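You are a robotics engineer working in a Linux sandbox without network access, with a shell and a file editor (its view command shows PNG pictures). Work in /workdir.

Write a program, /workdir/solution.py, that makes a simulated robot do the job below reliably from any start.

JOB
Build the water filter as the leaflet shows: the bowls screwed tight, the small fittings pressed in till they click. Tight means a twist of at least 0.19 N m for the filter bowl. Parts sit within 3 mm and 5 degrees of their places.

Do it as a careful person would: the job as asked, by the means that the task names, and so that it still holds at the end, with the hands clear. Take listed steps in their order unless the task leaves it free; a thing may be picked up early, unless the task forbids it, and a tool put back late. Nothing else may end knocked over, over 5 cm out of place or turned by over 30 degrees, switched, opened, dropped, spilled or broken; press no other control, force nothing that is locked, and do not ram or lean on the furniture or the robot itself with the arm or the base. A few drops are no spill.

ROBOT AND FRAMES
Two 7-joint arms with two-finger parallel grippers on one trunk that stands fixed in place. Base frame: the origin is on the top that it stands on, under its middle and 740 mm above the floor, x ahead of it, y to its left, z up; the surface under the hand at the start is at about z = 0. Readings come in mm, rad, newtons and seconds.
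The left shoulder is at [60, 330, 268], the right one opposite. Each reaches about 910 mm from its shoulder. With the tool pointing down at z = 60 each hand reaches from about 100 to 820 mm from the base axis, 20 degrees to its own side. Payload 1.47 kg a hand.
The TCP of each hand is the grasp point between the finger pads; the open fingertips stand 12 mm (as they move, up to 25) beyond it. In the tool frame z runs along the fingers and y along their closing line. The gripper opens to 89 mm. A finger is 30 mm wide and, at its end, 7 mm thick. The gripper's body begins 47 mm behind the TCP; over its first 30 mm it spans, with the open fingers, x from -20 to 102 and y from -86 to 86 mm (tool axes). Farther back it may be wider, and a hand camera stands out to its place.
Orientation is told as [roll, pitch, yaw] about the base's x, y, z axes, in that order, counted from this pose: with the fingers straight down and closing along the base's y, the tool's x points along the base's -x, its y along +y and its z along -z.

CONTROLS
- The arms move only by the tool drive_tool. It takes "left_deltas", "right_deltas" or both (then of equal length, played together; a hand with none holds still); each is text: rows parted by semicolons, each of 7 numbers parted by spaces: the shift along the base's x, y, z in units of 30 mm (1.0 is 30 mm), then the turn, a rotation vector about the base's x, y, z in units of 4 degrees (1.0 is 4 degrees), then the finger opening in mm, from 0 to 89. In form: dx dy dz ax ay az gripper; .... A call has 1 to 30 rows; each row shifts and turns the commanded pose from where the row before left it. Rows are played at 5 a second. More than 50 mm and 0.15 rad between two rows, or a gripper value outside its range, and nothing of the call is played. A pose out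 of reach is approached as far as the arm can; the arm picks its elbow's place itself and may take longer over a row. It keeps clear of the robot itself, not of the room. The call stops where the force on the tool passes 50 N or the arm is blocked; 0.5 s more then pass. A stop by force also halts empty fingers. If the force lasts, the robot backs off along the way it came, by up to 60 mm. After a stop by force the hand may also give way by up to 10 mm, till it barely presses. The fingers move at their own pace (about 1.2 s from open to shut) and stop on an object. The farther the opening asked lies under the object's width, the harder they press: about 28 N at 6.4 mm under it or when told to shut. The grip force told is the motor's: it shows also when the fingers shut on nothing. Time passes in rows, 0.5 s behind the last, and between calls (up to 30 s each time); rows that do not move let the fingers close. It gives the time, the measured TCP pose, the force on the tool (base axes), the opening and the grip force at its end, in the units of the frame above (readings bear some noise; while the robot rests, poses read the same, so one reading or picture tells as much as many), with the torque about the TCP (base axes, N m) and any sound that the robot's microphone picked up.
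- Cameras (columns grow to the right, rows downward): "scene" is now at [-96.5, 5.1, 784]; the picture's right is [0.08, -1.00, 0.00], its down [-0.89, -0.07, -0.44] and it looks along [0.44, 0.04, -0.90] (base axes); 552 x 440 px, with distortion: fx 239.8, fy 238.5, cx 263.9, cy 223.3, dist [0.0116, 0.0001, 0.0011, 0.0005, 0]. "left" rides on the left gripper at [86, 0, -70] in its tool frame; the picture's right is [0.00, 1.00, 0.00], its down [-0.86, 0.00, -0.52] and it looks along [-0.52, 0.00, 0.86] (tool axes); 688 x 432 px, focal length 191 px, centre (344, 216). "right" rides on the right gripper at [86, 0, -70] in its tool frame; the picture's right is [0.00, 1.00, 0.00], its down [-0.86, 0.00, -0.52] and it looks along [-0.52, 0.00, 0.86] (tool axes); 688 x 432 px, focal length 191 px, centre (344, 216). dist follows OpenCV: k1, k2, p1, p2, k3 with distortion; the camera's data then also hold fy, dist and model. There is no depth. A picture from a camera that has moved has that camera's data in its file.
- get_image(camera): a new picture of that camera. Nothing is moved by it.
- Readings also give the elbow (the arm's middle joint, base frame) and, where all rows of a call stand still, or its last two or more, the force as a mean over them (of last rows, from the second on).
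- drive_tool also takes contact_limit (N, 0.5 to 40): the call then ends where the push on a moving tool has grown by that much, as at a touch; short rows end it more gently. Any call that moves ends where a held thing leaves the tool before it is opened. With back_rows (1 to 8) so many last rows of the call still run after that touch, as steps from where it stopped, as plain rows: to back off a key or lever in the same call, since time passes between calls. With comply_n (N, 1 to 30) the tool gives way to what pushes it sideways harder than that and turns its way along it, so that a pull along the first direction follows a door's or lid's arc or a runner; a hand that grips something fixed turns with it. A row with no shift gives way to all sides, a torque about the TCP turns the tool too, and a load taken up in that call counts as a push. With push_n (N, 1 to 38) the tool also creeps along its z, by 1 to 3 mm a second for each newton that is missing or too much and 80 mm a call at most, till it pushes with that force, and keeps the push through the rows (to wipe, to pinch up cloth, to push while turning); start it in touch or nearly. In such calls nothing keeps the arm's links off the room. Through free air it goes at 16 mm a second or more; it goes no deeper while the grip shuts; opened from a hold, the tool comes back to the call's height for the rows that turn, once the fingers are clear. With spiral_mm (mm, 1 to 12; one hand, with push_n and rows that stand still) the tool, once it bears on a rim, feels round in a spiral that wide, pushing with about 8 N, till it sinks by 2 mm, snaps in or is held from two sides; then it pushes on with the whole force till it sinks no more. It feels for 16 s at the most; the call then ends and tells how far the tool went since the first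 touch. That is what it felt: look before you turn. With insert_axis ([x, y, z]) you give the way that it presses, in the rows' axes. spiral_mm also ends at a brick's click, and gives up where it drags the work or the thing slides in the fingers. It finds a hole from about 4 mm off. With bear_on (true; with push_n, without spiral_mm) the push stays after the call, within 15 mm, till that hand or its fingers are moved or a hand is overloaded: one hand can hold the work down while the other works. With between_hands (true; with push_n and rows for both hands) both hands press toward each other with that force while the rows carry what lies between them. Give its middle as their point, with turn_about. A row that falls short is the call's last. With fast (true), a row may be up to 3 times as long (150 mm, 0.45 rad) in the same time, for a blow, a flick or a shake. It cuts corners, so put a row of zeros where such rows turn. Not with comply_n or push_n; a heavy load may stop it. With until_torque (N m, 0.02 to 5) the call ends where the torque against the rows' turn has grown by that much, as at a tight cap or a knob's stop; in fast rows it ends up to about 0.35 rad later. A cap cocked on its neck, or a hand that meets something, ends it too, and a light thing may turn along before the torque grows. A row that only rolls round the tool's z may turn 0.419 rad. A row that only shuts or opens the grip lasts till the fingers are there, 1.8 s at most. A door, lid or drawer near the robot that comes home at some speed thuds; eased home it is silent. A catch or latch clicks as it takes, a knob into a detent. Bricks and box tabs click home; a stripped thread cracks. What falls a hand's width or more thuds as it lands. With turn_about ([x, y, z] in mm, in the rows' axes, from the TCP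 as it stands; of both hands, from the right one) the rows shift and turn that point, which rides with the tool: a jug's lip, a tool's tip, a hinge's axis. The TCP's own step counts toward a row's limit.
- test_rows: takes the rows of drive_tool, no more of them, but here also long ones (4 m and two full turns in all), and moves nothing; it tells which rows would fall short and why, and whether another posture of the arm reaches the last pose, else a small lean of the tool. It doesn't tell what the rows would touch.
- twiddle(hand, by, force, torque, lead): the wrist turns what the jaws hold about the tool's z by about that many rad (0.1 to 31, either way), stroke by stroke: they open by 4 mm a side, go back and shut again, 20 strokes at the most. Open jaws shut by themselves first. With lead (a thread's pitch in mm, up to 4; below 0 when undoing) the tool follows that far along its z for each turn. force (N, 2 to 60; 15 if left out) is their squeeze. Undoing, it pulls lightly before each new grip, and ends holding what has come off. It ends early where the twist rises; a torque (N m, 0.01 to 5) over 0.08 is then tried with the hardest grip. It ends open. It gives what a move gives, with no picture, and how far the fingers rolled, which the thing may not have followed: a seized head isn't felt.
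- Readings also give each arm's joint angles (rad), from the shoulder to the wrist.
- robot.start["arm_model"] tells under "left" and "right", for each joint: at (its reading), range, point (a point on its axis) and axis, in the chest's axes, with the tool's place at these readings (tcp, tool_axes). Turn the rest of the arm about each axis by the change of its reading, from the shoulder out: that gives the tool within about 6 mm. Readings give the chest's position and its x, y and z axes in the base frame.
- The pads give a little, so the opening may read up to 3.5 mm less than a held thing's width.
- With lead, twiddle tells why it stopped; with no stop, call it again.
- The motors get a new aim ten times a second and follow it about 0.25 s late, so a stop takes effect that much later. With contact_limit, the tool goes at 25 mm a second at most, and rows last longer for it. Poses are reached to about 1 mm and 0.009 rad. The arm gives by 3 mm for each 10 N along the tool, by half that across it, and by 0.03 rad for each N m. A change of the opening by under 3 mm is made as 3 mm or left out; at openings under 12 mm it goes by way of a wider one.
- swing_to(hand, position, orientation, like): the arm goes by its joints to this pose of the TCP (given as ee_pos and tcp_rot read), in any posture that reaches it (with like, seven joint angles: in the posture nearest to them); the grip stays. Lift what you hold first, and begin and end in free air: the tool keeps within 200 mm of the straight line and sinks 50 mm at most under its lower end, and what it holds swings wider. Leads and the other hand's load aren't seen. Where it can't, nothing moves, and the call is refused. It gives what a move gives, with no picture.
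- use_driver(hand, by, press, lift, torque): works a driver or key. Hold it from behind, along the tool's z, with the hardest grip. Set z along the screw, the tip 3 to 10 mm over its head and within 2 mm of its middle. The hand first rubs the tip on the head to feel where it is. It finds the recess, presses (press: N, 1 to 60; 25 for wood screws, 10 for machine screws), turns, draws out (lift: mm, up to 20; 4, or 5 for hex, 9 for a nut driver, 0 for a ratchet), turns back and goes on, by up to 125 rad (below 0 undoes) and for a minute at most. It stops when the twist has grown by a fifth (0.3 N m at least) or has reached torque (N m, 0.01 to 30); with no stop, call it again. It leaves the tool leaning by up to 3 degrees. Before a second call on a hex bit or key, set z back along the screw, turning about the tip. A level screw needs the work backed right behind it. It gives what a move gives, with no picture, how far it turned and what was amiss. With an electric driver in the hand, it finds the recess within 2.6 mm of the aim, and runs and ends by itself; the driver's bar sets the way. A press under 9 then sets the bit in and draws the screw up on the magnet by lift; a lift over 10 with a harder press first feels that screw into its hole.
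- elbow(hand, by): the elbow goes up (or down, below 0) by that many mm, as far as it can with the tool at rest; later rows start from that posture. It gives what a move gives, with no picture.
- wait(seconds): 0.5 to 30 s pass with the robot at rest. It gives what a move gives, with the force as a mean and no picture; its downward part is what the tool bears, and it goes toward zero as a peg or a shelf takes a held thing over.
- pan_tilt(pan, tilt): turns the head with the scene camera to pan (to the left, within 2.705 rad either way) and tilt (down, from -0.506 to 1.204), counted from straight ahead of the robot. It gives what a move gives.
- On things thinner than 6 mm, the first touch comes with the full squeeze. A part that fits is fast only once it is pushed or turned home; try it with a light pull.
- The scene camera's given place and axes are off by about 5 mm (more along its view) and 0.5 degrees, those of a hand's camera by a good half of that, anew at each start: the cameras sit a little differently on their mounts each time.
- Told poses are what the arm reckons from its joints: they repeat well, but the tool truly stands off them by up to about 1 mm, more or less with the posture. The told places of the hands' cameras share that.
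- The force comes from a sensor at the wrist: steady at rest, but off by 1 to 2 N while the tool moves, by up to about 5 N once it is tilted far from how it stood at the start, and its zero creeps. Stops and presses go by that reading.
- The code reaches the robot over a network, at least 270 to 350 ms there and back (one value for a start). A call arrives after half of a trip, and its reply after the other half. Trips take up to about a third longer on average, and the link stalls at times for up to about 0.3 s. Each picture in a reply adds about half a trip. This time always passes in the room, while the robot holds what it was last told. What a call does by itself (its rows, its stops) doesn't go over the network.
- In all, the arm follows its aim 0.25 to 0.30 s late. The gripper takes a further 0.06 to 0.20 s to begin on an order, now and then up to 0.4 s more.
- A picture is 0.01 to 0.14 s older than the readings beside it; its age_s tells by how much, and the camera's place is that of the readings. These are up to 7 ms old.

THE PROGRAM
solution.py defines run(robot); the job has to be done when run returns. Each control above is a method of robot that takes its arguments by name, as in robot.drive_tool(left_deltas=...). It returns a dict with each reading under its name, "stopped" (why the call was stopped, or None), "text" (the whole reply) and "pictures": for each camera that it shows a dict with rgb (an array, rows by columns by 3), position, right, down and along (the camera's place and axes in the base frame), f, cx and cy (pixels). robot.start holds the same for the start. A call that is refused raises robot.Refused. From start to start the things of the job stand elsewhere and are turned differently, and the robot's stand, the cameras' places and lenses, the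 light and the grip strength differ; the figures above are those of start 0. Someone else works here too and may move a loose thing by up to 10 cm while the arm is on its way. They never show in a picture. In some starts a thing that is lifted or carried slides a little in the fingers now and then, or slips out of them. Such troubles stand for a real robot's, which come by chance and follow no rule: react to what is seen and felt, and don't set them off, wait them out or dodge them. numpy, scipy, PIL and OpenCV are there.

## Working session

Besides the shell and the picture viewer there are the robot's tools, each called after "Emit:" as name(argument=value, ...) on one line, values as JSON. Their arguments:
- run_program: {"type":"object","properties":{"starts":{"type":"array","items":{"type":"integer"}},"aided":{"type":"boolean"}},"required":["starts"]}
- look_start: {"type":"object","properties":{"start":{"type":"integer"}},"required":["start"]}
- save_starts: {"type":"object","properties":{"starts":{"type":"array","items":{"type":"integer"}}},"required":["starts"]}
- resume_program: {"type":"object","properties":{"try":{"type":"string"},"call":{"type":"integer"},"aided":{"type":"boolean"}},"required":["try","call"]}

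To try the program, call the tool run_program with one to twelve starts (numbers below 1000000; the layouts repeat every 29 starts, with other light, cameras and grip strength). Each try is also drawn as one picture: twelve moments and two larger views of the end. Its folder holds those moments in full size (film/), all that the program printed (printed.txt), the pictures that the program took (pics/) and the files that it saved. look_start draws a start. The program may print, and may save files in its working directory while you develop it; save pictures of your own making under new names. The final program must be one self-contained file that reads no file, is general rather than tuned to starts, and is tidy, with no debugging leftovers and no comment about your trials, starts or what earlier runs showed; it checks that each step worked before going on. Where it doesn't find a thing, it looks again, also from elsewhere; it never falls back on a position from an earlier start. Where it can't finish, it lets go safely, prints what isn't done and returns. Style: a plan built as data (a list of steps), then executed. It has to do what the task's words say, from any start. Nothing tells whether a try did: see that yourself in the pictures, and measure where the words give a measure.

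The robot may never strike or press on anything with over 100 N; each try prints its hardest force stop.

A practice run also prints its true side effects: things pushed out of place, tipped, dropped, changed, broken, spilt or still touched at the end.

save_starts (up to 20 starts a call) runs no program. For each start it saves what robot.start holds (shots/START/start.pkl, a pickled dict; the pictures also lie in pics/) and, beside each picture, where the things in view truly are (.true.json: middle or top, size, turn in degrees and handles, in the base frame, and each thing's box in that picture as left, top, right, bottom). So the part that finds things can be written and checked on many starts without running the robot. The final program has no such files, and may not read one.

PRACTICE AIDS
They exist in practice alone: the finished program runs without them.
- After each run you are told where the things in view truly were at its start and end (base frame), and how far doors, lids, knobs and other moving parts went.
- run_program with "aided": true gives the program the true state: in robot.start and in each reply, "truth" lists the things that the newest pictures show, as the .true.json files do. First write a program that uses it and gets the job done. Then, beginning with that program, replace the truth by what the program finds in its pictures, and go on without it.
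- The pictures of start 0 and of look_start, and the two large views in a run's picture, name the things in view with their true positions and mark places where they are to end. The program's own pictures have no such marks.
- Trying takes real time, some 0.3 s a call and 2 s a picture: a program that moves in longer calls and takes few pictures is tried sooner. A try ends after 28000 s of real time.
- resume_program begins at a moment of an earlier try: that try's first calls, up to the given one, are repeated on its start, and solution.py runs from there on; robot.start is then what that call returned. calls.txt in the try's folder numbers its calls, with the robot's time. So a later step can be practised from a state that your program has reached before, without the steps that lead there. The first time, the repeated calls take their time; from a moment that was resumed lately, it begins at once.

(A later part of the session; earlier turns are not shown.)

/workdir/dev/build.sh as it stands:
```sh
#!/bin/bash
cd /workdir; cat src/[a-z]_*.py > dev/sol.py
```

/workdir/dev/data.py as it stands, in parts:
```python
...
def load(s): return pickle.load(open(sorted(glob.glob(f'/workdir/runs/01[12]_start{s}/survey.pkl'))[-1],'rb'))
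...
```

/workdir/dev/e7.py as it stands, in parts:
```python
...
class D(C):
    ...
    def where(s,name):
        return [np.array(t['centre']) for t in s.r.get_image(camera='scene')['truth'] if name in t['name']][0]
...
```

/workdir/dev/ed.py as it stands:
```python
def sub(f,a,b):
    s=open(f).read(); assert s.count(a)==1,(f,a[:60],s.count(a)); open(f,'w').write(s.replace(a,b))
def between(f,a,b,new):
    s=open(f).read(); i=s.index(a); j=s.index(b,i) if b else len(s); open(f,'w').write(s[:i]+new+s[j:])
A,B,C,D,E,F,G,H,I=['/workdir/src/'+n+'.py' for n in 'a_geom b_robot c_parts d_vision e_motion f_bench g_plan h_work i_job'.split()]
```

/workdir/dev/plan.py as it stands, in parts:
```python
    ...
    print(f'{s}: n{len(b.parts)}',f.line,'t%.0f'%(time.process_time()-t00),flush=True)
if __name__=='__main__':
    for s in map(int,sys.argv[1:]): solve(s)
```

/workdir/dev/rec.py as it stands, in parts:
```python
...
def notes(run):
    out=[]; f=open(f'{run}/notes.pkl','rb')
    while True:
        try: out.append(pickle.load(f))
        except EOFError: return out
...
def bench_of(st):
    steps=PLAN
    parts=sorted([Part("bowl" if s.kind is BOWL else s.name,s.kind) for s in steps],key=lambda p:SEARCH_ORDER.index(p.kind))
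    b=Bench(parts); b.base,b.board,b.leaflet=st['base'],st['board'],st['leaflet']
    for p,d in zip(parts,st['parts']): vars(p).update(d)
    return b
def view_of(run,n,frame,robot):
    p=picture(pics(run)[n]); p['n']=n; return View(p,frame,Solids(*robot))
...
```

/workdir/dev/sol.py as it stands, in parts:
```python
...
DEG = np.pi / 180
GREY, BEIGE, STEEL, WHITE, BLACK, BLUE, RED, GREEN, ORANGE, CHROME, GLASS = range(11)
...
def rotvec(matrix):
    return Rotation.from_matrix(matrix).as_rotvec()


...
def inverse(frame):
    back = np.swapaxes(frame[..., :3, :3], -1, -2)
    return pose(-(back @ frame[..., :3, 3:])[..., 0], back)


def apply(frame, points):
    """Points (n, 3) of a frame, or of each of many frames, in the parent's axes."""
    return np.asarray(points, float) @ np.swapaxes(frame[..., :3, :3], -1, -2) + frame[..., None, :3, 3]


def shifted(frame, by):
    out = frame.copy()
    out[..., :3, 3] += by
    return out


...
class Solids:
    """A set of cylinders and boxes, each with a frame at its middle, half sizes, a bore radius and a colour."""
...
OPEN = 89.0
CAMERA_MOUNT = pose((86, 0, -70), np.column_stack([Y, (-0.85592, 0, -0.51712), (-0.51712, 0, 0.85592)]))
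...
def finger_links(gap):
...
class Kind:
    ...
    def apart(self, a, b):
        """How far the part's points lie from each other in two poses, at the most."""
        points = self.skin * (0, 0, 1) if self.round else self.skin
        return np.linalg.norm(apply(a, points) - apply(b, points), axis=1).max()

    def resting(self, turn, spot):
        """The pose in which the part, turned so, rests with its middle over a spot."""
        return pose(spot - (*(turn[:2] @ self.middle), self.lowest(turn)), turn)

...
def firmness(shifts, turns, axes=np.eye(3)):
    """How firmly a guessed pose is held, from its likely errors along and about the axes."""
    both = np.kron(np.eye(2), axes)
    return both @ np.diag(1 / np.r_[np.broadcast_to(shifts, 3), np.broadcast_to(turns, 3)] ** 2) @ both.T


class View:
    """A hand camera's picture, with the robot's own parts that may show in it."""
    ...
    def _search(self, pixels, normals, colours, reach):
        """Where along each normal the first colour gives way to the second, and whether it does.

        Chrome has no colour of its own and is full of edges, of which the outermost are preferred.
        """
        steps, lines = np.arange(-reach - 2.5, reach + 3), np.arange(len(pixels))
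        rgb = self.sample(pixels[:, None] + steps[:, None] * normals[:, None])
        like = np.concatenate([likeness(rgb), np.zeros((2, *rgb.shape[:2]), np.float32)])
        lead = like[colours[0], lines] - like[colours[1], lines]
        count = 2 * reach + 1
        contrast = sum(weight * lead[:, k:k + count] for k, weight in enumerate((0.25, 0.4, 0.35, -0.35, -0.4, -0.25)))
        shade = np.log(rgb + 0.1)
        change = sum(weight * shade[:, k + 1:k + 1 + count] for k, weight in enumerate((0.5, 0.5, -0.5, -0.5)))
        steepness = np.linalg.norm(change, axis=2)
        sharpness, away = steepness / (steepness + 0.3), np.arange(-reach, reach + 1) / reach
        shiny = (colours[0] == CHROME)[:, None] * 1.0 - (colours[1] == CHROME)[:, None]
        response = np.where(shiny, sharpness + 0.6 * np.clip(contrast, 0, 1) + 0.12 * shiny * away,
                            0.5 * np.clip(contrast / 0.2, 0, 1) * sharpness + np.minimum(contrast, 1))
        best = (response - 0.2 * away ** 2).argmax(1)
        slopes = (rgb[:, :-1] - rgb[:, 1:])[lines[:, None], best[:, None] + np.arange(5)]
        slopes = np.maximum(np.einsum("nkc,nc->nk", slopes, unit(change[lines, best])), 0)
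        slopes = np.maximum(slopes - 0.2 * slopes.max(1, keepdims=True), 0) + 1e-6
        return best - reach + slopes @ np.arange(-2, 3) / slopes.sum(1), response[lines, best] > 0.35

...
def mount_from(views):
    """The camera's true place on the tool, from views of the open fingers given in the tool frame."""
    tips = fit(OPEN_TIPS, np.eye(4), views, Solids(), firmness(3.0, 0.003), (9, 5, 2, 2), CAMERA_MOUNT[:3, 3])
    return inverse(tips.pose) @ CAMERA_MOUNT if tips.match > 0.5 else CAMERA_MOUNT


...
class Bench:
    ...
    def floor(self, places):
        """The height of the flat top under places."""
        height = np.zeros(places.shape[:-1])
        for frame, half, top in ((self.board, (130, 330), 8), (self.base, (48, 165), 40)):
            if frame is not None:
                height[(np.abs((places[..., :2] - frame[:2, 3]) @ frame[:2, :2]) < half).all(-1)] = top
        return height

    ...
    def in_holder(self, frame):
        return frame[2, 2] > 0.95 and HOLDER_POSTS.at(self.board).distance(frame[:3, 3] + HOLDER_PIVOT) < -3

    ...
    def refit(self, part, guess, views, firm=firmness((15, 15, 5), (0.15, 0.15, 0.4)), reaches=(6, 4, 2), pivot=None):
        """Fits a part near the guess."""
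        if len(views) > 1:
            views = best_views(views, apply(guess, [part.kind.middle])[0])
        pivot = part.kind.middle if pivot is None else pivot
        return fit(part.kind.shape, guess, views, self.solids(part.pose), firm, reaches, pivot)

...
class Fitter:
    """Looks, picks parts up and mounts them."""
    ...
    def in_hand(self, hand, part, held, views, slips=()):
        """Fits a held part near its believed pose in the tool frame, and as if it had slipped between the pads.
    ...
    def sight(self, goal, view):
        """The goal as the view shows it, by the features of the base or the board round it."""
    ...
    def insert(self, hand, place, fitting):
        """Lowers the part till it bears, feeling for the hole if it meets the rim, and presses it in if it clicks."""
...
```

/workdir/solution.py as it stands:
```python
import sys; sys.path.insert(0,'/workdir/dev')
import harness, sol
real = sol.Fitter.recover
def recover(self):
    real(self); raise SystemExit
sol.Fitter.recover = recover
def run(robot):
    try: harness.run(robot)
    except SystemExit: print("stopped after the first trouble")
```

```bash
cd /workdir/dev; cat > t_black2.py <<'EOF'
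# black cartridge: stored cases under variants of the edge search
from rec import *
import inspect as ins, textwrap
np.set_printoptions(precision=1,suppress=True,linewidth=200)
SRC=textwrap.dedent(ins.getsource(View._search))
def variant(code):
    ns=dict(vars(sol)); exec(SRC.replace('    steepness = np',textwrap.indent(code,'    ')+'\n    steepness = np'),ns); return ns['_search']
DARK='''dark = (colours[1] == BLACK)[:, None] * 1.0 - (colours[0] == BLACK)[:, None]
inner = np.where(dark > 0, like[BLACK, :, 4:4 + count], like[BLACK, :, 1:1 + count])
'''
V={'old':variant(''),
   'max1':variant(DARK+'contrast = np.where(dark, np.maximum(contrast, 1.0 * dark * inner * change.mean(2)), contrast)'),
   'add1.5':variant(DARK+'contrast = contrast + 1.5 * dark * inner * change.mean(2)'),
   'mix':variant(DARK+'contrast = np.where(dark, 0.4 * contrast + 1.5 * dark * inner * change.mean(2), contrast)'),
   'only':variant(DARK+'contrast = np.where(dark, 2.0 * dark * inner * change.mean(2), contrast)'),
   }
if __name__=='__main__':
  out=[]
  for run in sorted(glob.glob('/workdir/runs/02[134679]_*'))[int(sys.argv[1])::2]:
    if not os.path.exists(run+'/notes.pkl') or '027' in run: continue
    first=True
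    for k in notes(run):
        b=bench_of(k['state']); part=next(p for p in b.parts if 'black' in p.name)
        if k['what']=='survey':
            if 'near' in k:
                if b.parts[k['near']] is not part: continue
                what,guess='inspect',k['before']
            elif not first or part.pose is None: continue
            else: what,guess,first='survey',part.pose,False
            truth=[t for ts in k['truth'][-3 if what=='inspect' else 0:] for t in ts]; mk=lambda:[view_of(run,*v) for v in k['views']]; n=k['views'][0][0]
        elif k['what'] in('recheck','confirm','round') and b.parts[k['part']] is part:
            what,guess,truth,n=k['what'],k['before'],k['truth'],k['n']; mk=lambda:[view_of(run,k['n'],k['frame'],k['robot'])]
        else: continue
        ts=[t for t in truth if 'black' in t['name']]
        if not ts: continue
        t=ts[-1]; views=mk(); part.pose=guess; row=[]
        for name,f in V.items():
            View._search=f
            if what=='recheck': found=b.refit(part,guess,views,firmness((8,8,0.7),(0.04,0.04,0.2)),(4,2))
            elif what=='confirm': found=b.refit(part,guess,views,firmness((1.5,1.5,2),(0.01,0.01,0.1)),(6,4,2))
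            elif what=='round': found=b.refit(part,guess,views,firmness((3,3,1),(0.03,0.03,0.05)),(5,2))
            else: found=b.refit(part,guess,views)
            P=found.pose; e=apply(P,[part.kind.middle])[0]-t['centre']
            lying=abs(P[2,2])<.3; yaw=((np.arctan2(P[1,2],P[0,2])/DEG-90-t['yaw']+90)%180-90) if lying else 0
            row.append((found.match,found.seen,np.linalg.norm(e[:2]),yaw))
        out.append((os.path.basename(run),n,what,lying,row))
  pickle.dump(out,open(f'/tmp/black{sys.argv[1]}.pkl','wb'))
EOF
cat > t_black3.py <<'EOF'
import pickle,numpy as np
np.set_printoptions(precision=2,suppress=True,linewidth=200)
out=sum((pickle.load(open(f'/tmp/black{i}.pkl','rb')) for i in (0,1)),[])
for what in ('survey','inspect','recheck','confirm','round'):
    for lying in (True,False):
        R=np.array([o[4] for o in out if o[2]==what and o[3]==lying and o[4][0][1]>20 and o[4][0][2]<12])
        if len(R): print(what,'lying' if lying else 'up',len(R),'match mean',R[...,0].mean(0),'min',R[...,0].min(0),'err',R[...,2].mean(0),'max',R[...,2].max(0),'yaw',np.abs(R[...,3]).mean(0))
for o in out:
    if o[4][0][0]<0.6 and o[4][0][1]>20: print(o[:4],' | '.join('%.2f/%d e%.1f y%.0f'%r for r in o[4]))
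EOF
export OMP_NUM_THREADS=1; time (python3 t_black2.py 0 & python3 t_black2.py 1; wait); python3 t_black3.py
```

```text
survey lying 5 match mean [0.79 0.86 0.87 0.87 0.85] min [0.67 0.75 0.78 0.76 0.77] err [1.23 1.11 1.1  1.1  1.11] max [1.83 1.73 1.74 1.71 1.84] yaw [36.32 36.46 36.49 36.37 36.33]
survey up 27 match mean [0.91 0.91 0.91 0.9  0.83] min [0.72 0.69 0.69 0.48 0.5 ] err [0.7  0.69 0.69 0.7  0.73] max [1.64 1.63 1.64 1.64 1.63] yaw [0. 0. 0. 0. 0.]
inspect lying 3 match mean [0.54 0.71 0.73 0.73 0.73] min [0.45 0.6  0.61 0.63 0.63] err [0.67 0.73 0.78 0.73 0.77] max [0.89 0.96 0.99 0.98 1.03] yaw [0.88 0.7  0.7  0.68 0.65]
recheck lying 9 match mean [0.85 0.94 0.94 0.94 0.92] min [0.58 0.84 0.84 0.85 0.85] err [0.72 0.78 0.77 0.77 0.77] max [1.12 1.13 1.13 1.13 1.15] yaw [40.13 40.16 40.13 40.14 40.14]
recheck up 56 match mean [0.96 0.96 0.96 0.96 0.94] min [0.84 0.84 0.84 0.84 0.62] err [1.14 1.14 1.14 1.14 1.15] max [3.74 3.74 3.71 3.71 3.71] yaw [0. 0. 0. 0. 0.]
confirm up 31 match mean [0.94 0.94 0.94 0.93 0.93] min [0.82 0.8  0.81 0.8  0.77] err [0.98 0.98 0.98 0.98 0.98] max [2.   2.   2.   2.   1.99] yaw [0. 0. 0. 0. 0.]
('029_start200', 52, 'inspect', np.True_) 0.45/272 e0.3 y1 | 0.60/269 e0.3 y1 | 0.61/269 e0.4 y1 | 0.63/269 e0.3 y1 | 0.63/269 e0.3 y1
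('029_start200', 116, 'inspect', np.True_) 0.53/298 e0.8 y1 | 0.74/296 e0.9 y1 | 0.73/298 e1.0 y1 | 0.72/297 e0.9 y1 | 0.68/296 e1.0 y1
('029_start200', 127, 'recheck', np.True_) 0.58/107 e0.5 y1 | 0.84/117 e0.9 y1 | 0.84/117 e0.8 y1 | 0.85/117 e0.9 y1 | 0.85/117 e0.9 y1
real	0m15.258s
user	0m27.963s
sys	0m0.695s
```

```bash
cd /workdir/dev; cat > t_black4.py <<'EOF'
from t_black2 import *
import types
rows=[]; rng=np.random.default_rng(0)
def both(f):
    out=[]
    for name in ('old','max1'): View._search=V[name]; out.append(f())
    return out
for run in sorted(glob.glob('/workdir/runs/02[13469]_*'))[int(sys.argv[1])::2]:
    first=True; name=os.path.basename(run)
    for k in notes(run):
        b=bench_of(k['state'])
        if k['what']=='survey':
            if not first: continue
            first=False; views=[view_of(run,*v) for v in k['views']]
            for some in (views[:4],views[4:]):
                a,c=both(lambda:mount_from([View(v.picture,CAMERA_MOUNT,finger_links(OPEN)) for v in some]))
                rows.append(('mount',name,0,np.linalg.norm((a-c)[:3,3]),np.linalg.norm(rotvec(a[:3,:3]@c[:3,:3].T))/DEG))
            part=next(p for p in b.parts if 'black' in p.name); true=part.pose
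            if true is None: continue
            for _ in range(12):
                spot=np.array([rng.uniform(-20,520),rng.uniform(-450,450),0]); spot[2]=b.floor(spot)
                if np.linalg.norm((spot-true[:3,3])[:2])<110: continue
                G=part.kind.resting(part.kind.rests[rng.integers(13)],spot); a,c=both(lambda:b.refit(part,G,views))
                if a.seen>30: rows.append(('false',name,0,a.match,c.match))
        elif k['what']=='in_hand' and 'cartr' in b.parts[k['part']].name+'cartr'*(b.parts[k['part']].kind is SPOUT and k['n']%3==0):
            part=b.parts[k['part']]; views=[view_of(run,*v) for v in k['more']]+[view_of(run,k['n'],k['frame'],k['robot'])]
            f=Fitter.__new__(Fitter); f.bench=b; gap=k['state']['readings'][k['state']['active']+'_finger_gap']
            hand=types.SimpleNamespace(tool=k['tool'],gap=gap)
            a,c=both(lambda:f.in_hand(hand,part,k['held'],views,SLIPS if len(views)>1 else ()))
            rows.append(('hand '+part.name,name,k['n'],part.kind.apart(a.pose,c.pose),c.match-a.match))
        elif k['what']=='sight' and k['n']%4==0 and not b.in_holder(k['goal']):
            v=view_of(run,k['n'],k['frame'],k['robot']); f=Fitter.__new__(Fitter); f.bench=b
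            a,c=both(lambda:f.sight(k['goal'],v)); rows.append(('sight',name,k['n'],np.linalg.norm((a-c)[:3,3]),0))
pickle.dump(rows,open(f'/tmp/b4_{sys.argv[1]}.pkl','wb'))
EOF
export OMP_NUM_THREADS=1; time (python3 t_black4.py 0 & python3 t_black4.py 1; wait); python3 - <<'EOF'
import pickle,numpy as np
np.set_printoptions(precision=3,suppress=True)
R=sum((pickle.load(open(f'/tmp/b4_{i}.pkl','rb')) for i in (0,1)),[])
for w in sorted({r[0] for r in R}):
    A=np.array([r[3:] for r in R if r[0]==w]); print(w,len(A),'mean',A.mean(0),'max',A.max(0),'min',A.min(0))
print([r for r in R if r[0].startswith('hand') and r[3]>0.7])
EOF
```

```text
false 320 mean [0.085 0.084] max [0.397 0.397] min [0. 0.]
hand black cartridge 65 mean [ 0.03 -0.  ] max [0.667 0.026] min [ 0.   -0.03]
hand orange cartridge 71 mean [0. 0.] max [0. 0.] min [0. 0.]
hand spout 27 mean [0. 0.] max [0. 0.] min [0. 0.]
hand white cartridge 82 mean [0.001 0.   ] max [0.06  0.022] min [0. 0.]
mount 64 mean [0.16  0.011] max [7.502 0.14 ] min [0.001 0.001]
sight 168 mean [0.003 0.   ] max [0.08 0.  ] min [0. 0.]
[]
real	3m31.025s
user	5m24.520s
sys	0m56.169s
```

```bash
cd /workdir/dev; cat > t_mount.py <<'EOF'
from t_black2 import *
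R=sum((pickle.load(open(f'/tmp/b4_{i}.pkl','rb')) for i in (0,1)),[])
M=sorted([r for r in R if r[0]=='mount'],key=lambda r:-r[3]); print([(r[1],round(r[3],2)) for r in M[:5]])
np.set_printoptions(precision=2)
for run in sorted(glob.glob('/workdir/runs/02[13469]_*')):
    k=next(k for k in notes(run) if k['what']=='survey'); views=[view_of(run,*v) for v in k['views']]
    for i,some in enumerate((views[:4],views[4:])):
        line=''; big=False
        for name in ('old','max1'):
            View._search=V[name]
            t=fit(OPEN_TIPS,np.eye(4),[View(v.picture,CAMERA_MOUNT,finger_links(OPEN)) for v in some],Solids(),firmness(3.0,0.003),(9,5,2,2),CAMERA_MOUNT[:3,3])
            d=(inverse(t.pose)@CAMERA_MOUNT-CAMERA_MOUNT)[:3,3]; big|=np.linalg.norm(d)>4.5 or t.match<0.85
            line+=f' | {name} {t.match:.2f}/{t.seen} {d}'
        if big: print(os.path.basename(run),i,len(some),line)
EOF
OMP_NUM_THREADS=1 python3 t_mount.py
```

```text
[('026_start86', np.float64(7.5)), ('023_start110', np.float64(0.4)), ('026_start86', np.float64(0.38)), ('024_start135', np.float64(0.37)), ('021_start37', np.float64(0.32))]
021_start30 0 4  | old 0.83/684 [ 0.47 -0.38 -2.75] | max1 0.83/684 [ 0.47 -0.38 -2.74]
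021_start37 0 4  | old 0.76/752 [ 4.28  2.58 -3.18] | max1 0.79/748 [ 4.22  2.49 -2.88]
021_start37 1 4  | old 0.90/648 [-3.59  0.16  3.39] | max1 0.91/648 [-3.59  0.17  3.39]
021_start39 0 4  | old 0.90/608 [-2.98 -0.97  8.  ] | max1 0.91/608 [-2.98 -0.97  8.  ]
021_start39 1 4  | old 0.87/632 [-1.8   0.09  4.47] | max1 0.89/632 [-1.79  0.1   4.47]
021_start50 0 4  | old 0.91/644 [-3.37  2.38  4.97] | max1 0.91/644 [-3.37  2.38  4.97]
021_start55 1 4  | old 0.77/740 [-0.04  0.95 -3.16] | max1 0.82/736 [-0.05  0.95 -3.03]
021_start57 0 4  | old 0.88/632 [-2.54 -0.13  4.5 ] | max1 0.88/632 [-2.54 -0.13  4.5 ]
023_start102 0 4  | old 0.89/608 [-1.61  1.03  6.21] | max1 0.89/608 [-1.61  1.02  6.21]
023_start106 0 4  | old 0.88/620 [0.69 0.88 5.1 ] | max1 0.88/620 [0.69 0.88 5.1 ]
023_start106 1 4  | old 0.90/616 [-0.85 -0.97  5.6 ] | max1 0.90/616 [-0.85 -0.96  5.6 ]
023_start107 0 4  | old 0.82/692 [ 3.12 -0.75 -2.99] | max1 0.83/692 [ 3.12 -0.73 -2.93]
023_start107 1 4  | old 0.91/636 [-3.07  2.02  5.6 ] | max1 0.92/636 [-3.06  2.03  5.61]
023_start110 0 4  | old 0.70/808 [ 3.72  1.48 -5.72] | max1 0.77/804 [ 3.69  1.5  -5.33]
023_start110 1 4  | old 0.84/676 [ 0.47  0.07 -2.22] | max1 0.85/676 [ 0.47  0.08 -2.21]
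023_start111 0 4  | old 0.91/616 [-2.73  0.6   7.21] | max1 0.91/616 [-2.73  0.6   7.22]
023_start111 1 4  | old 0.88/628 [-1.23 -1.59  4.87] | max1 0.89/628 [-1.23 -1.59  4.87]
023_start112 0 4  | old 0.88/640 [ 4.45 -2.04  0.32] | max1 0.87/640 [ 4.45 -2.04  0.32]
023_start112 1 4  | old 0.86/656 [ 4.87 -0.91 -1.22] | max1 0.86/656 [ 4.88 -0.91 -1.23]
023_start87 1 4  | old 0.79/736 [ 0.74  2.16 -2.32] | max1 0.80/736 [ 0.74  2.14 -2.19]
024_start121 0 4  | old 0.93/616 [-1.23 -2.59  6.64] | max1 0.93/616 [-1.23 -2.59  6.64]
024_start125 1 4  | old 0.91/600 [-1.07  1.41  6.63] | max1 0.92/600 [-1.08  1.4   6.63]
024_start130 0 4  | old 0.80/736 [-1.22  3.4  -0.76] | max1 0.83/732 [-1.23  3.35 -0.52]
024_start135 1 4  | old 0.76/760 [ 4.34  1.73 -4.93] | max1 0.78/760 [ 4.29  1.69 -4.56]
024_start137 0 4  | old 0.83/644 [5.03 3.18 0.11] | max1 0.83/644 [5.03 3.18 0.11]
024_start143 1 4  | old 0.89/628 [-2.06 -3.33  6.72] | max1 0.90/628 [-2.07 -3.33  6.71]
026_start66 0 4  | old 0.90/620 [0.98 1.59 4.96] | max1 0.91/620 [0.98 1.59 4.96]
026_start74 0 4  | old 0.78/748 [ 2.43 -1.02 -3.67] | max1 0.81/736 [ 2.45 -0.97 -3.43]
026_start74 1 4  | old 0.73/752 [ 4.08 -2.54 -3.41] | max1 0.80/752 [ 4.04 -2.57 -3.26]
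026_start79 0 4  | old 0.84/668 [ 1.15 -0.3  -1.75] | max1 0.84/668 [ 1.15 -0.3  -1.75]
026_start79 1 4  | old 0.85/660 [ 2.29 -1.57 -1.18] | max1 0.87/660 [ 2.29 -1.57 -1.19]
026_start86 0 4  | old 0.91/664 [-3.92 -4.77  4.26] | max1 0.46/672 [-0.04 -2.58 -0.2 ]
026_start86 1 4  | old 0.77/744 [ 1.37  1.34 -3.37] | max1 0.81/724 [ 1.38  1.28 -3.  ]
026_start95 1 4  | old 0.87/624 [ 0.46 -1.04  4.38] | max1 0.88/624 [ 0.46 -1.04  4.39]
```

```bash
cd /workdir; python3 - <<'EOF'
import sys; sys.path.insert(0,'/workdir/dev')
from ed import *
sub(D,'''        Chrome has no colour of its own and is full of edges, of which the outermost are preferred.
''','''        Chrome has no colour of its own and is full of edges, of which the outermost are preferred. The shadow
        beside a black thing looks black too, so there a step in brightness will do.
''')
sub(D,'''        steepness = np.linalg.norm(change, axis=2)
''','''        lit, black = np.isin(colours, (GREY, BEIGE, STEEL)), colours == BLACK
        for side, start in ((0, 1), (1, 4)):
            darker = (2 * side - 1) * change.mean(2) * like[BLACK, :, start:start + count]
            contrast = np.where((black[side] & lit[1 - side])[:, None], np.maximum(contrast, darker), contrast)
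        steepness = np.linalg.norm(change, axis=2)
''')
EOF
bash dev/build.sh; cd dev; sed -i "s/^V={'old':variant(''),/V={'old':variant(''),'max1':variant('')} if 1 else {/" t_black2.py; export OMP_NUM_THREADS=1; (python3 t_black2.py 0 & python3 t_black2.py 1; wait); python3 t_black3.py
cat > t_mount2.py <<'EOF'
from rec import *
np.set_printoptions(precision=1,suppress=True)
rng=np.random.default_rng(int(sys.argv[1])); bad=0; n=0; D=[]
for run in sorted(glob.glob('/workdir/runs/02[13469]_*'))[int(sys.argv[1])::2]:
    k=next(k for k in notes(run) if k['what']=='survey'); views=[view_of(run,*v) for v in k['views']]
    for i,some in enumerate((views[:4],views[4:])):
        true=mount_from([View(v.picture,CAMERA_MOUNT,finger_links(OPEN)) for v in some]); D.append((true-CAMERA_MOUNT)[:3,3])
        for _ in range(12):
            off=rng.normal(size=3)*(3.3,3.3,4.5); sol.CAMERA_MOUNT=G=shifted(true,-off)
            got=sol.mount_from([View(v.picture,G,finger_links(OPEN)) for v in some]); sol.CAMERA_MOUNT=CAMERA_MOUNT; n+=1
            if np.linalg.norm((got-true)[:3,3])>1.2: bad+=1; print(os.path.basename(run),i,'off',off,'err',(got-true)[:3,3],'fallback' if got is G else '')
print(bad,n,'sigma',np.std(D,0),'mean',np.mean(D,0))
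EOF
time (python3 t_mount2.py 0 > /tmp/m0.txt & python3 t_mount2.py 1 > /tmp/m1.txt; wait); tail -n 25 /tmp/m0.txt /tmp/m1.txt
```

```text
survey lying 5 match mean [0.86 0.86] min [0.75 0.75] err [1.1 1.1] max [1.73 1.73] yaw [36.47 36.47]
survey up 27 match mean [0.91 0.91] min [0.69 0.69] err [0.69 0.69] max [1.64 1.64] yaw [0. 0.]
inspect lying 3 match mean [0.7 0.7] min [0.6 0.6] err [0.72 0.72] max [0.95 0.95] yaw [0.68 0.68]
recheck lying 9 match mean [0.94 0.94] min [0.84 0.84] err [0.78 0.78] max [1.13 1.13] yaw [40.16 40.16]
recheck up 56 match mean [0.96 0.96] min [0.84 0.84] err [1.14 1.14] max [3.74 3.74] yaw [0. 0.]
confirm up 31 match mean [0.94 0.94] min [0.82 0.82] err [0.98 0.98] max [2. 2.] yaw [0. 0.]
('029_start200', 52, 'inspect', np.True_) 0.60/269 e0.4 y1 | 0.60/269 e0.4 y1
==> /tmp/m0.txt <==
021_start47 1 off [-1.6 -6.4 -5.9] err [1.6 6.4 5.9] fallback
021_start47 1 off [ 0.4  7.6 -3.5] err [-0.4 -7.6  3.5] fallback
021_start55 0 off [10.1 -0.3 -9.1] err [-10.1   0.3   9.1] fallback
021_start55 0 off [-4.1 -3.9 -8. ] err [4.1 3.9 8. ] fallback
021_start55 0 off [ -3.2 -10.3  -5.1] err [ 3.2 10.3  5.1] fallback
021_start55 0 off [-1.3  8.4 -1.5] err [ 1.3 -8.4  1.5] fallback
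021_start55 1 off [ -0.7  -1.7 -13.2] err [ 0.7  1.7 13.2] fallback
023_start106 1 off [-4.7  7.  -6. ] err [ 4.7 -7.   6. ] fallback
023_start106 1 off [  3.6  -1.1 -13.4] err [-3.6  1.1 13.4] fallback
023_start110 1 off [ -1.   -1.1 -11.3] err [ 1.   1.1 11.3] fallback
023_start110 1 off [ -0.8 -12.9   2.1] err [ 0.8 12.9 -2.1] fallback
023_start112 0 off [ 6.4  6.2 -7.7] err [-6.4 -6.2  7.7] fallback
024_start119 1 off [-2.6 -8.  -5.4] err [2.6 8.  5.4] fallback
024_start122 1 off [-2.6 -6.2 -4.8] err [2.6 6.2 4.8] fallback
024_start130 0 off [-3.9 -3.5 -7.7] err [3.9 3.5 7.7] fallback
024_start130 1 off [ 1.2 -7.8  4.5] err [-1.2  7.8 -4.5] fallback
024_start130 1 off [ 1.9 -3.4 11.1] err [ -1.9   3.4 -11.1] fallback
024_start130 1 off [-4.  -5.7 -5.2] err [4.  5.7 5.2] fallback
024_start137 1 off [ 2.3  2.8 10. ] err [ -2.3  -2.8 -10. ] fallback
026_start68 1 off [3.  7.3 3.3] err [-3.  -7.3 -3.3] fallback
026_start68 1 off [-4.6 -8.8 -0.4] err [4.6 8.8 0.4] fallback
026_start79 1 off [ 0.6  9.5 -0.8] err [-0.6 -9.5  0.8] fallback
026_start79 1 off [-7.1  4.6 -5.8] err [ 7.1 -4.6  5.8] fallback
026_start95 0 off [ 1.9  1.5 12.8] err [ -1.9  -1.5 -12.8] fallback
24 384 sigma [1.9 1.4 2.9] mean [ 0.7 -0.1  1.1]

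==> /tmp/m1.txt <==
023_start107 1 off [-1.6  6.6 -7.2] err [ 1.6 -6.6  7.2] fallback
023_start107 1 off [  3.9  -3.3 -10.3] err [-3.9  3.3 10.3] fallback
023_start111 0 off [0.2 2.9 9.6] err [-0.2 -2.9 -9.6] fallback
023_start111 1 off [ 1.3  8.4 -0.4] err [-1.3 -8.4  0.4] fallback
023_start111 1 off [-1.3  1.9 -9.6] err [ 1.3 -1.9  9.6] fallback
023_start87 0 off [-4.9 -6.6 -5.8] err [4.9 6.6 5.8] fallback
024_start121 0 off [  2.8  -3.  -12.3] err [-2.8  3.  12.3] fallback
024_start121 0 off [ -3.5   0.3 -13.9] err [ 3.5 -0.3 13.9] fallback
024_start121 0 off [-1.7  7.2 -6.4] err [ 1.7 -7.2  6.4] fallback
024_start121 1 off [-1.1  5.6 -8.5] err [ 1.1 -5.6  8.5] fallback
024_start121 1 off [-4.7 -5.9 -7.3] err [4.7 5.9 7.3] fallback
024_start125 0 off [-1.6  3.4 -9.8] err [ 1.6 -3.4  9.8] fallback
024_start125 1 off [ -1.6   2.8 -12.3] err [ 1.6 -2.8 12.3] fallback
024_start125 1 off [-2.4 -4.5 -7.6] err [2.4 4.5 7.6] fallback
024_start125 1 off [-11.7  -6.6  -2.4] err [11.7  6.6  2.4] fallback
024_start125 1 off [-7.6  6.7 -5. ] err [ 7.6 -6.7  5. ] fallback
024_start135 1 off [-7.3 -0.9 -9.7] err [7.3 0.9 9.7] fallback
024_start143 0 off [-2.3 -3.9 -8. ] err [2.3 3.9 8. ] fallback
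024_start143 0 off [-0.3 -8.6 -8. ] err [0.3 8.6 8. ] fallback
024_start143 1 off [ 5.1 -1.3 16.9] err [ -5.1   1.3 -16.9] fallback
026_start74 1 off [ -0.1   2.6 -11.6] err [ 0.1 -2.6 11.6] fallback
026_start86 0 off [ 2.3 -4.8 -8.7] err [-2.3  4.8  8.7] fallback
026_start86 0 off [ -8.   -0.4 -13.1] err [ 8.   0.4 13.1] fallback
026_start86 1 off [ 0.5  2.7 -9.5] err [-0.  -0.1  1.2] 
33 384 sigma [2.2 1.9 3.4] mean [-0.1 -0.1  1.9]
real	2m29.862s
user	4m30.453s
sys	0m21.769s
```

```bash
cd /workdir; ls dev src; grep -n "def mount_from" -A70 src/d_vision.py; cat dev/t_mount2.py
```

```text
dev:
__pycache__
build.sh
cal.py
cal1.py
cal1m.py
cal2.py
cams0.pkl
cams1.pkl
cdiag.py
collect.py
corner.pkl
corner.py
corner_a.pkl
data.py
det.py
det2.py
drops.py
e1.py
e2.py
e3.py
e4.py
e5.py
e6.py
e7.py
e8.py
ed.py
final.py
harness.py
init.py
inita.pkl
initb.pkl
kin.py
lab.pkl
lab.py
lab2.py
lib.py
mkcorner.py
mkcorner2.py
mont.py
near.sh
pfit.py
pfit2.py
pfit3.py
pfit4.py
pic.py
piv.py
plan.py
planall.sh
probe.py
probe2.py
rec.py
resume.json
rl.py
seen.pkl
sol.py
solution_022.py
solution_028.py
sum.sh
summ.py
t1.py
t10.py
t11.py
t12.py
t13.py
t14.py
t15.py
t16.py
t2.py
t20.py
t21.py
t22.py
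t23.py
t24.py
t25.py
t26.py
t3.py
t4.py
t5.py
t6.py
t7.py
t8.py
t9.py
t_black.py
t_black2.py
t_black3.py
t_black4.py
t_chrome.py
t_flip.py
t_flip2.py
t_g.py
t_ih.py
t_ih2.py
t_ih3.py
t_ih4.py
t_k.py
t_knob.py
t_la.py
t_lean.py
t_mount.py
t_mount2.py
t_pics.py
t_prof.py
t_s2.py
t_show.py
t_sp.py
t_spout.py
t_sv.py
t_w.py
use_harness.sh

src:
a_geom.py
b_robot.py
c_parts.py
d_vision.py
e_motion.py
f_bench.py
g_plan.py
h_work.py
i_job.py
171:def mount_from(views):
172-    """The camera's true place on the tool, from views of the open fingers given in the tool frame."""
173-    tips = fit(OPEN_TIPS, np.eye(4), views, Solids(), firmness(3.0, 0.003), (9, 5, 2, 2), CAMERA_MOUNT[:3, 3])
174-    return inverse(tips.pose) @ CAMERA_MOUNT if tips.match > 0.5 else CAMERA_MOUNT
175-
176-
177-def best_views(views, point, count=4):
178-    """The nearest views in which the robot does not hide the point."""
179-    views = [view for view in views
180-             if view.shows(point, 8) and view.robot.cast(view.eye, (point - view.eye)[None])[0][0] > 1]
181-    return sorted(views, key=lambda view: np.linalg.norm(view.eye - point))[:count]
182-
183-
184-class Evidence:
185-    """How much each cell of the space over the table looks like a colour, over several views."""
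186-
187-    CORNER, CELL, COUNT = np.array([-60.0, -720.0, 0.0]), np.array([3.0, 3.0, 4.0]), np.array([260, 480, 48])
188-
189-    def __init__(self, views):
190-        self.views, self.open = views, []
191-        for view in views:
192-            grid = np.stack(np.meshgrid(*map(np.arange, view.size)), -1)
193-            self.open.append((view.rays(grid)[..., 2] < -0.2) & ~view.cover(view.robot, 3))
194-
195-    def explain(self, solids):
196-        """Leaves aside the pixels of things that are known."""
197-        self.open = [mask & ~view.cover(solids) for view, mask in zip(self.views, self.open)]
198-
199-    def grid(self, colour, levels):
200-        """The evidence (x, y, level), from 0 to 255."""
201-        out = np.zeros(self.COUNT, np.uint8)
202-        pairs = [np.dstack([view.map_of(colour) * mask * 255, mask * 255]).astype(np.uint8)
203-                 for view, mask in zip(self.views, self.open)]
204-        for level in levels:
205-            total = np.zeros((*self.COUNT[:2], 2), np.uint16)
206-            for view, pair in zip(self.views, pairs):
207-                lens = np.array([[view.f, 0, view.centre[0]], [0, view.f, view.centre[1]], [0, 0, 1]])
208-                plane = np.column_stack([self.CELL * Y, self.CELL * X, self.CORNER + level * self.CELL * Z - view.eye])
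209-                total += cv2.warpPerspective(pair, lens @ view.frame[:3, :3].T @ plane, self.COUNT[1::-1].tolist(),
210-                                             flags=cv2.INTER_LINEAR | cv2.WARP_INVERSE_MAP)
211-            out[..., level] = total[..., 0] * np.float32(255) / (total[..., 1] + np.float32(90))
212-        return out
213-
214-    def guesses(self, pattern, turns, lifts, floors, extra=(), count=5):
215-        """The poses in which a pattern agrees best with the evidence.
216-
217-        It is tried in each turn, its origin that lift over the floors (x, y) that are not NaN, and in the extra poses.
218-        """
219-        points = np.vstack([group[1] for group in pattern.groups])
220-        tops = [(points @ turn[2]).max() + lift + np.nanmax(floors) for turn, lift in zip(turns, lifts)]
221-        top = max(tops + [apply(one, points)[:, 2].max() for one in extra])
222-        levels = range(min(int(top / self.CELL[2]) + 2, self.COUNT[2]))
223-        grids = {colour: self.grid(colour, levels) for colour in {group[0] for group in pattern.groups}}
224-        found, main = [], grids[pattern.groups[0][0]]
225-        peak = main.max(2) * np.isfinite(floors)
226-        x, y = np.nonzero((peak >= min(0.3 * 255, 0.6 * peak.max())) & np.isfinite(floors))
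227-        for turn, lift in zip(turns, lifts):
228-            rise = floors[x, y] + lift + turn[2] @ pattern.anchor
229-            cells = np.column_stack([x, y, np.clip(np.round(rise / self.CELL[2]), 0, self.COUNT[2] - 1)]).astype(int)
230-            level = main[tuple(cells.T)]
231-            likely = np.argsort(level)[-15000:]
232-            likely = likely[level[likely] >= 0.3 * level.max()]
233-            for height in np.unique(rise[likely]):
234-                some = cells[likely[rise[likely] == height]]
235-                values = self._scores(pattern, grids, some, turn)
236-                for k in np.argsort(-values)[:60:5]:
237-                    place = np.r_[self.CORNER[:2] + some[k, :2] * self.CELL[:2], height]
238-                    found.append((values[k], place - turn @ pattern.anchor, turn))
239-        picked, ends = [], np.array([pattern.anchor, points.mean(0), np.zeros(3)])
240-        apart = min(0.22 * np.ptp(points, axis=0).max(), 30)
241-        for value, place, turn in sorted(found, key=lambda entry: -entry[0]):
from rec import *
np.set_printoptions(precision=1,suppress=True)
rng=np.random.default_rng(int(sys.argv[1])); bad=0; n=0; D=[]
for run in sorted(glob.glob('/workdir/runs/02[13469]_*'))[int(sys.argv[1])::2]:
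    k=next(k for k in notes(run) if k['what']=='survey'); views=[view_of(run,*v) for v in k['views']]
    for i,some in enumerate((views[:4],views[4:])):
        true=mount_from([View(v.picture,CAMERA_MOUNT,finger_links(OPEN)) for v in some]); D.append((true-CAMERA_MOUNT)[:3,3])
        for _ in range(12):
            off=rng.normal(size=3)*(3.3,3.3,4.5); sol.CAMERA_MOUNT=G=shifted(true,-off)
            got=sol.mount_from([View(v.picture,G,finger_links(OPEN)) for v in some]); sol.CAMERA_MOUNT=CAMERA_MOUNT; n+=1
            if np.linalg.norm((got-true)[:3,3])>1.2: bad+=1; print(os.path.basename(run),i,'off',off,'err',(got-true)[:3,3],'fallback' if got is G else '')
print(bad,n,'sigma',np.std(D,0),'mean',np.mean(D,0))
```

```bash
cd /workdir; cat dev/final.py
```

```text
import re,glob
s=''.join(open(f).read() for f in sorted(glob.glob('/workdir/src/[a-z]_*.py')))
s=re.sub(r'\n\ndef note\(.*?\n(?:    .*\n)*','',s)
s=''.join(l for l in s.splitlines(True) if not re.search(r'^\s*note\(|# DEV$|self\.why|self\.total',l.rstrip()))
s=re.sub(r'\n+# -{60,}(.*)\n+',lambda m:'\n\n\n# '+'-'*100+m[1]+'\n\n',s)
s=re.sub(r'(# -{60,}.*\n\n)(def |class |@)',r'\1\n\2',s) if False else s
assert 'note(' not in s and 'DEV' not in s
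compile(s,'s','exec'); open('/workdir/solution.py','w').write(s); print(len(s.splitlines()),'lines')
```

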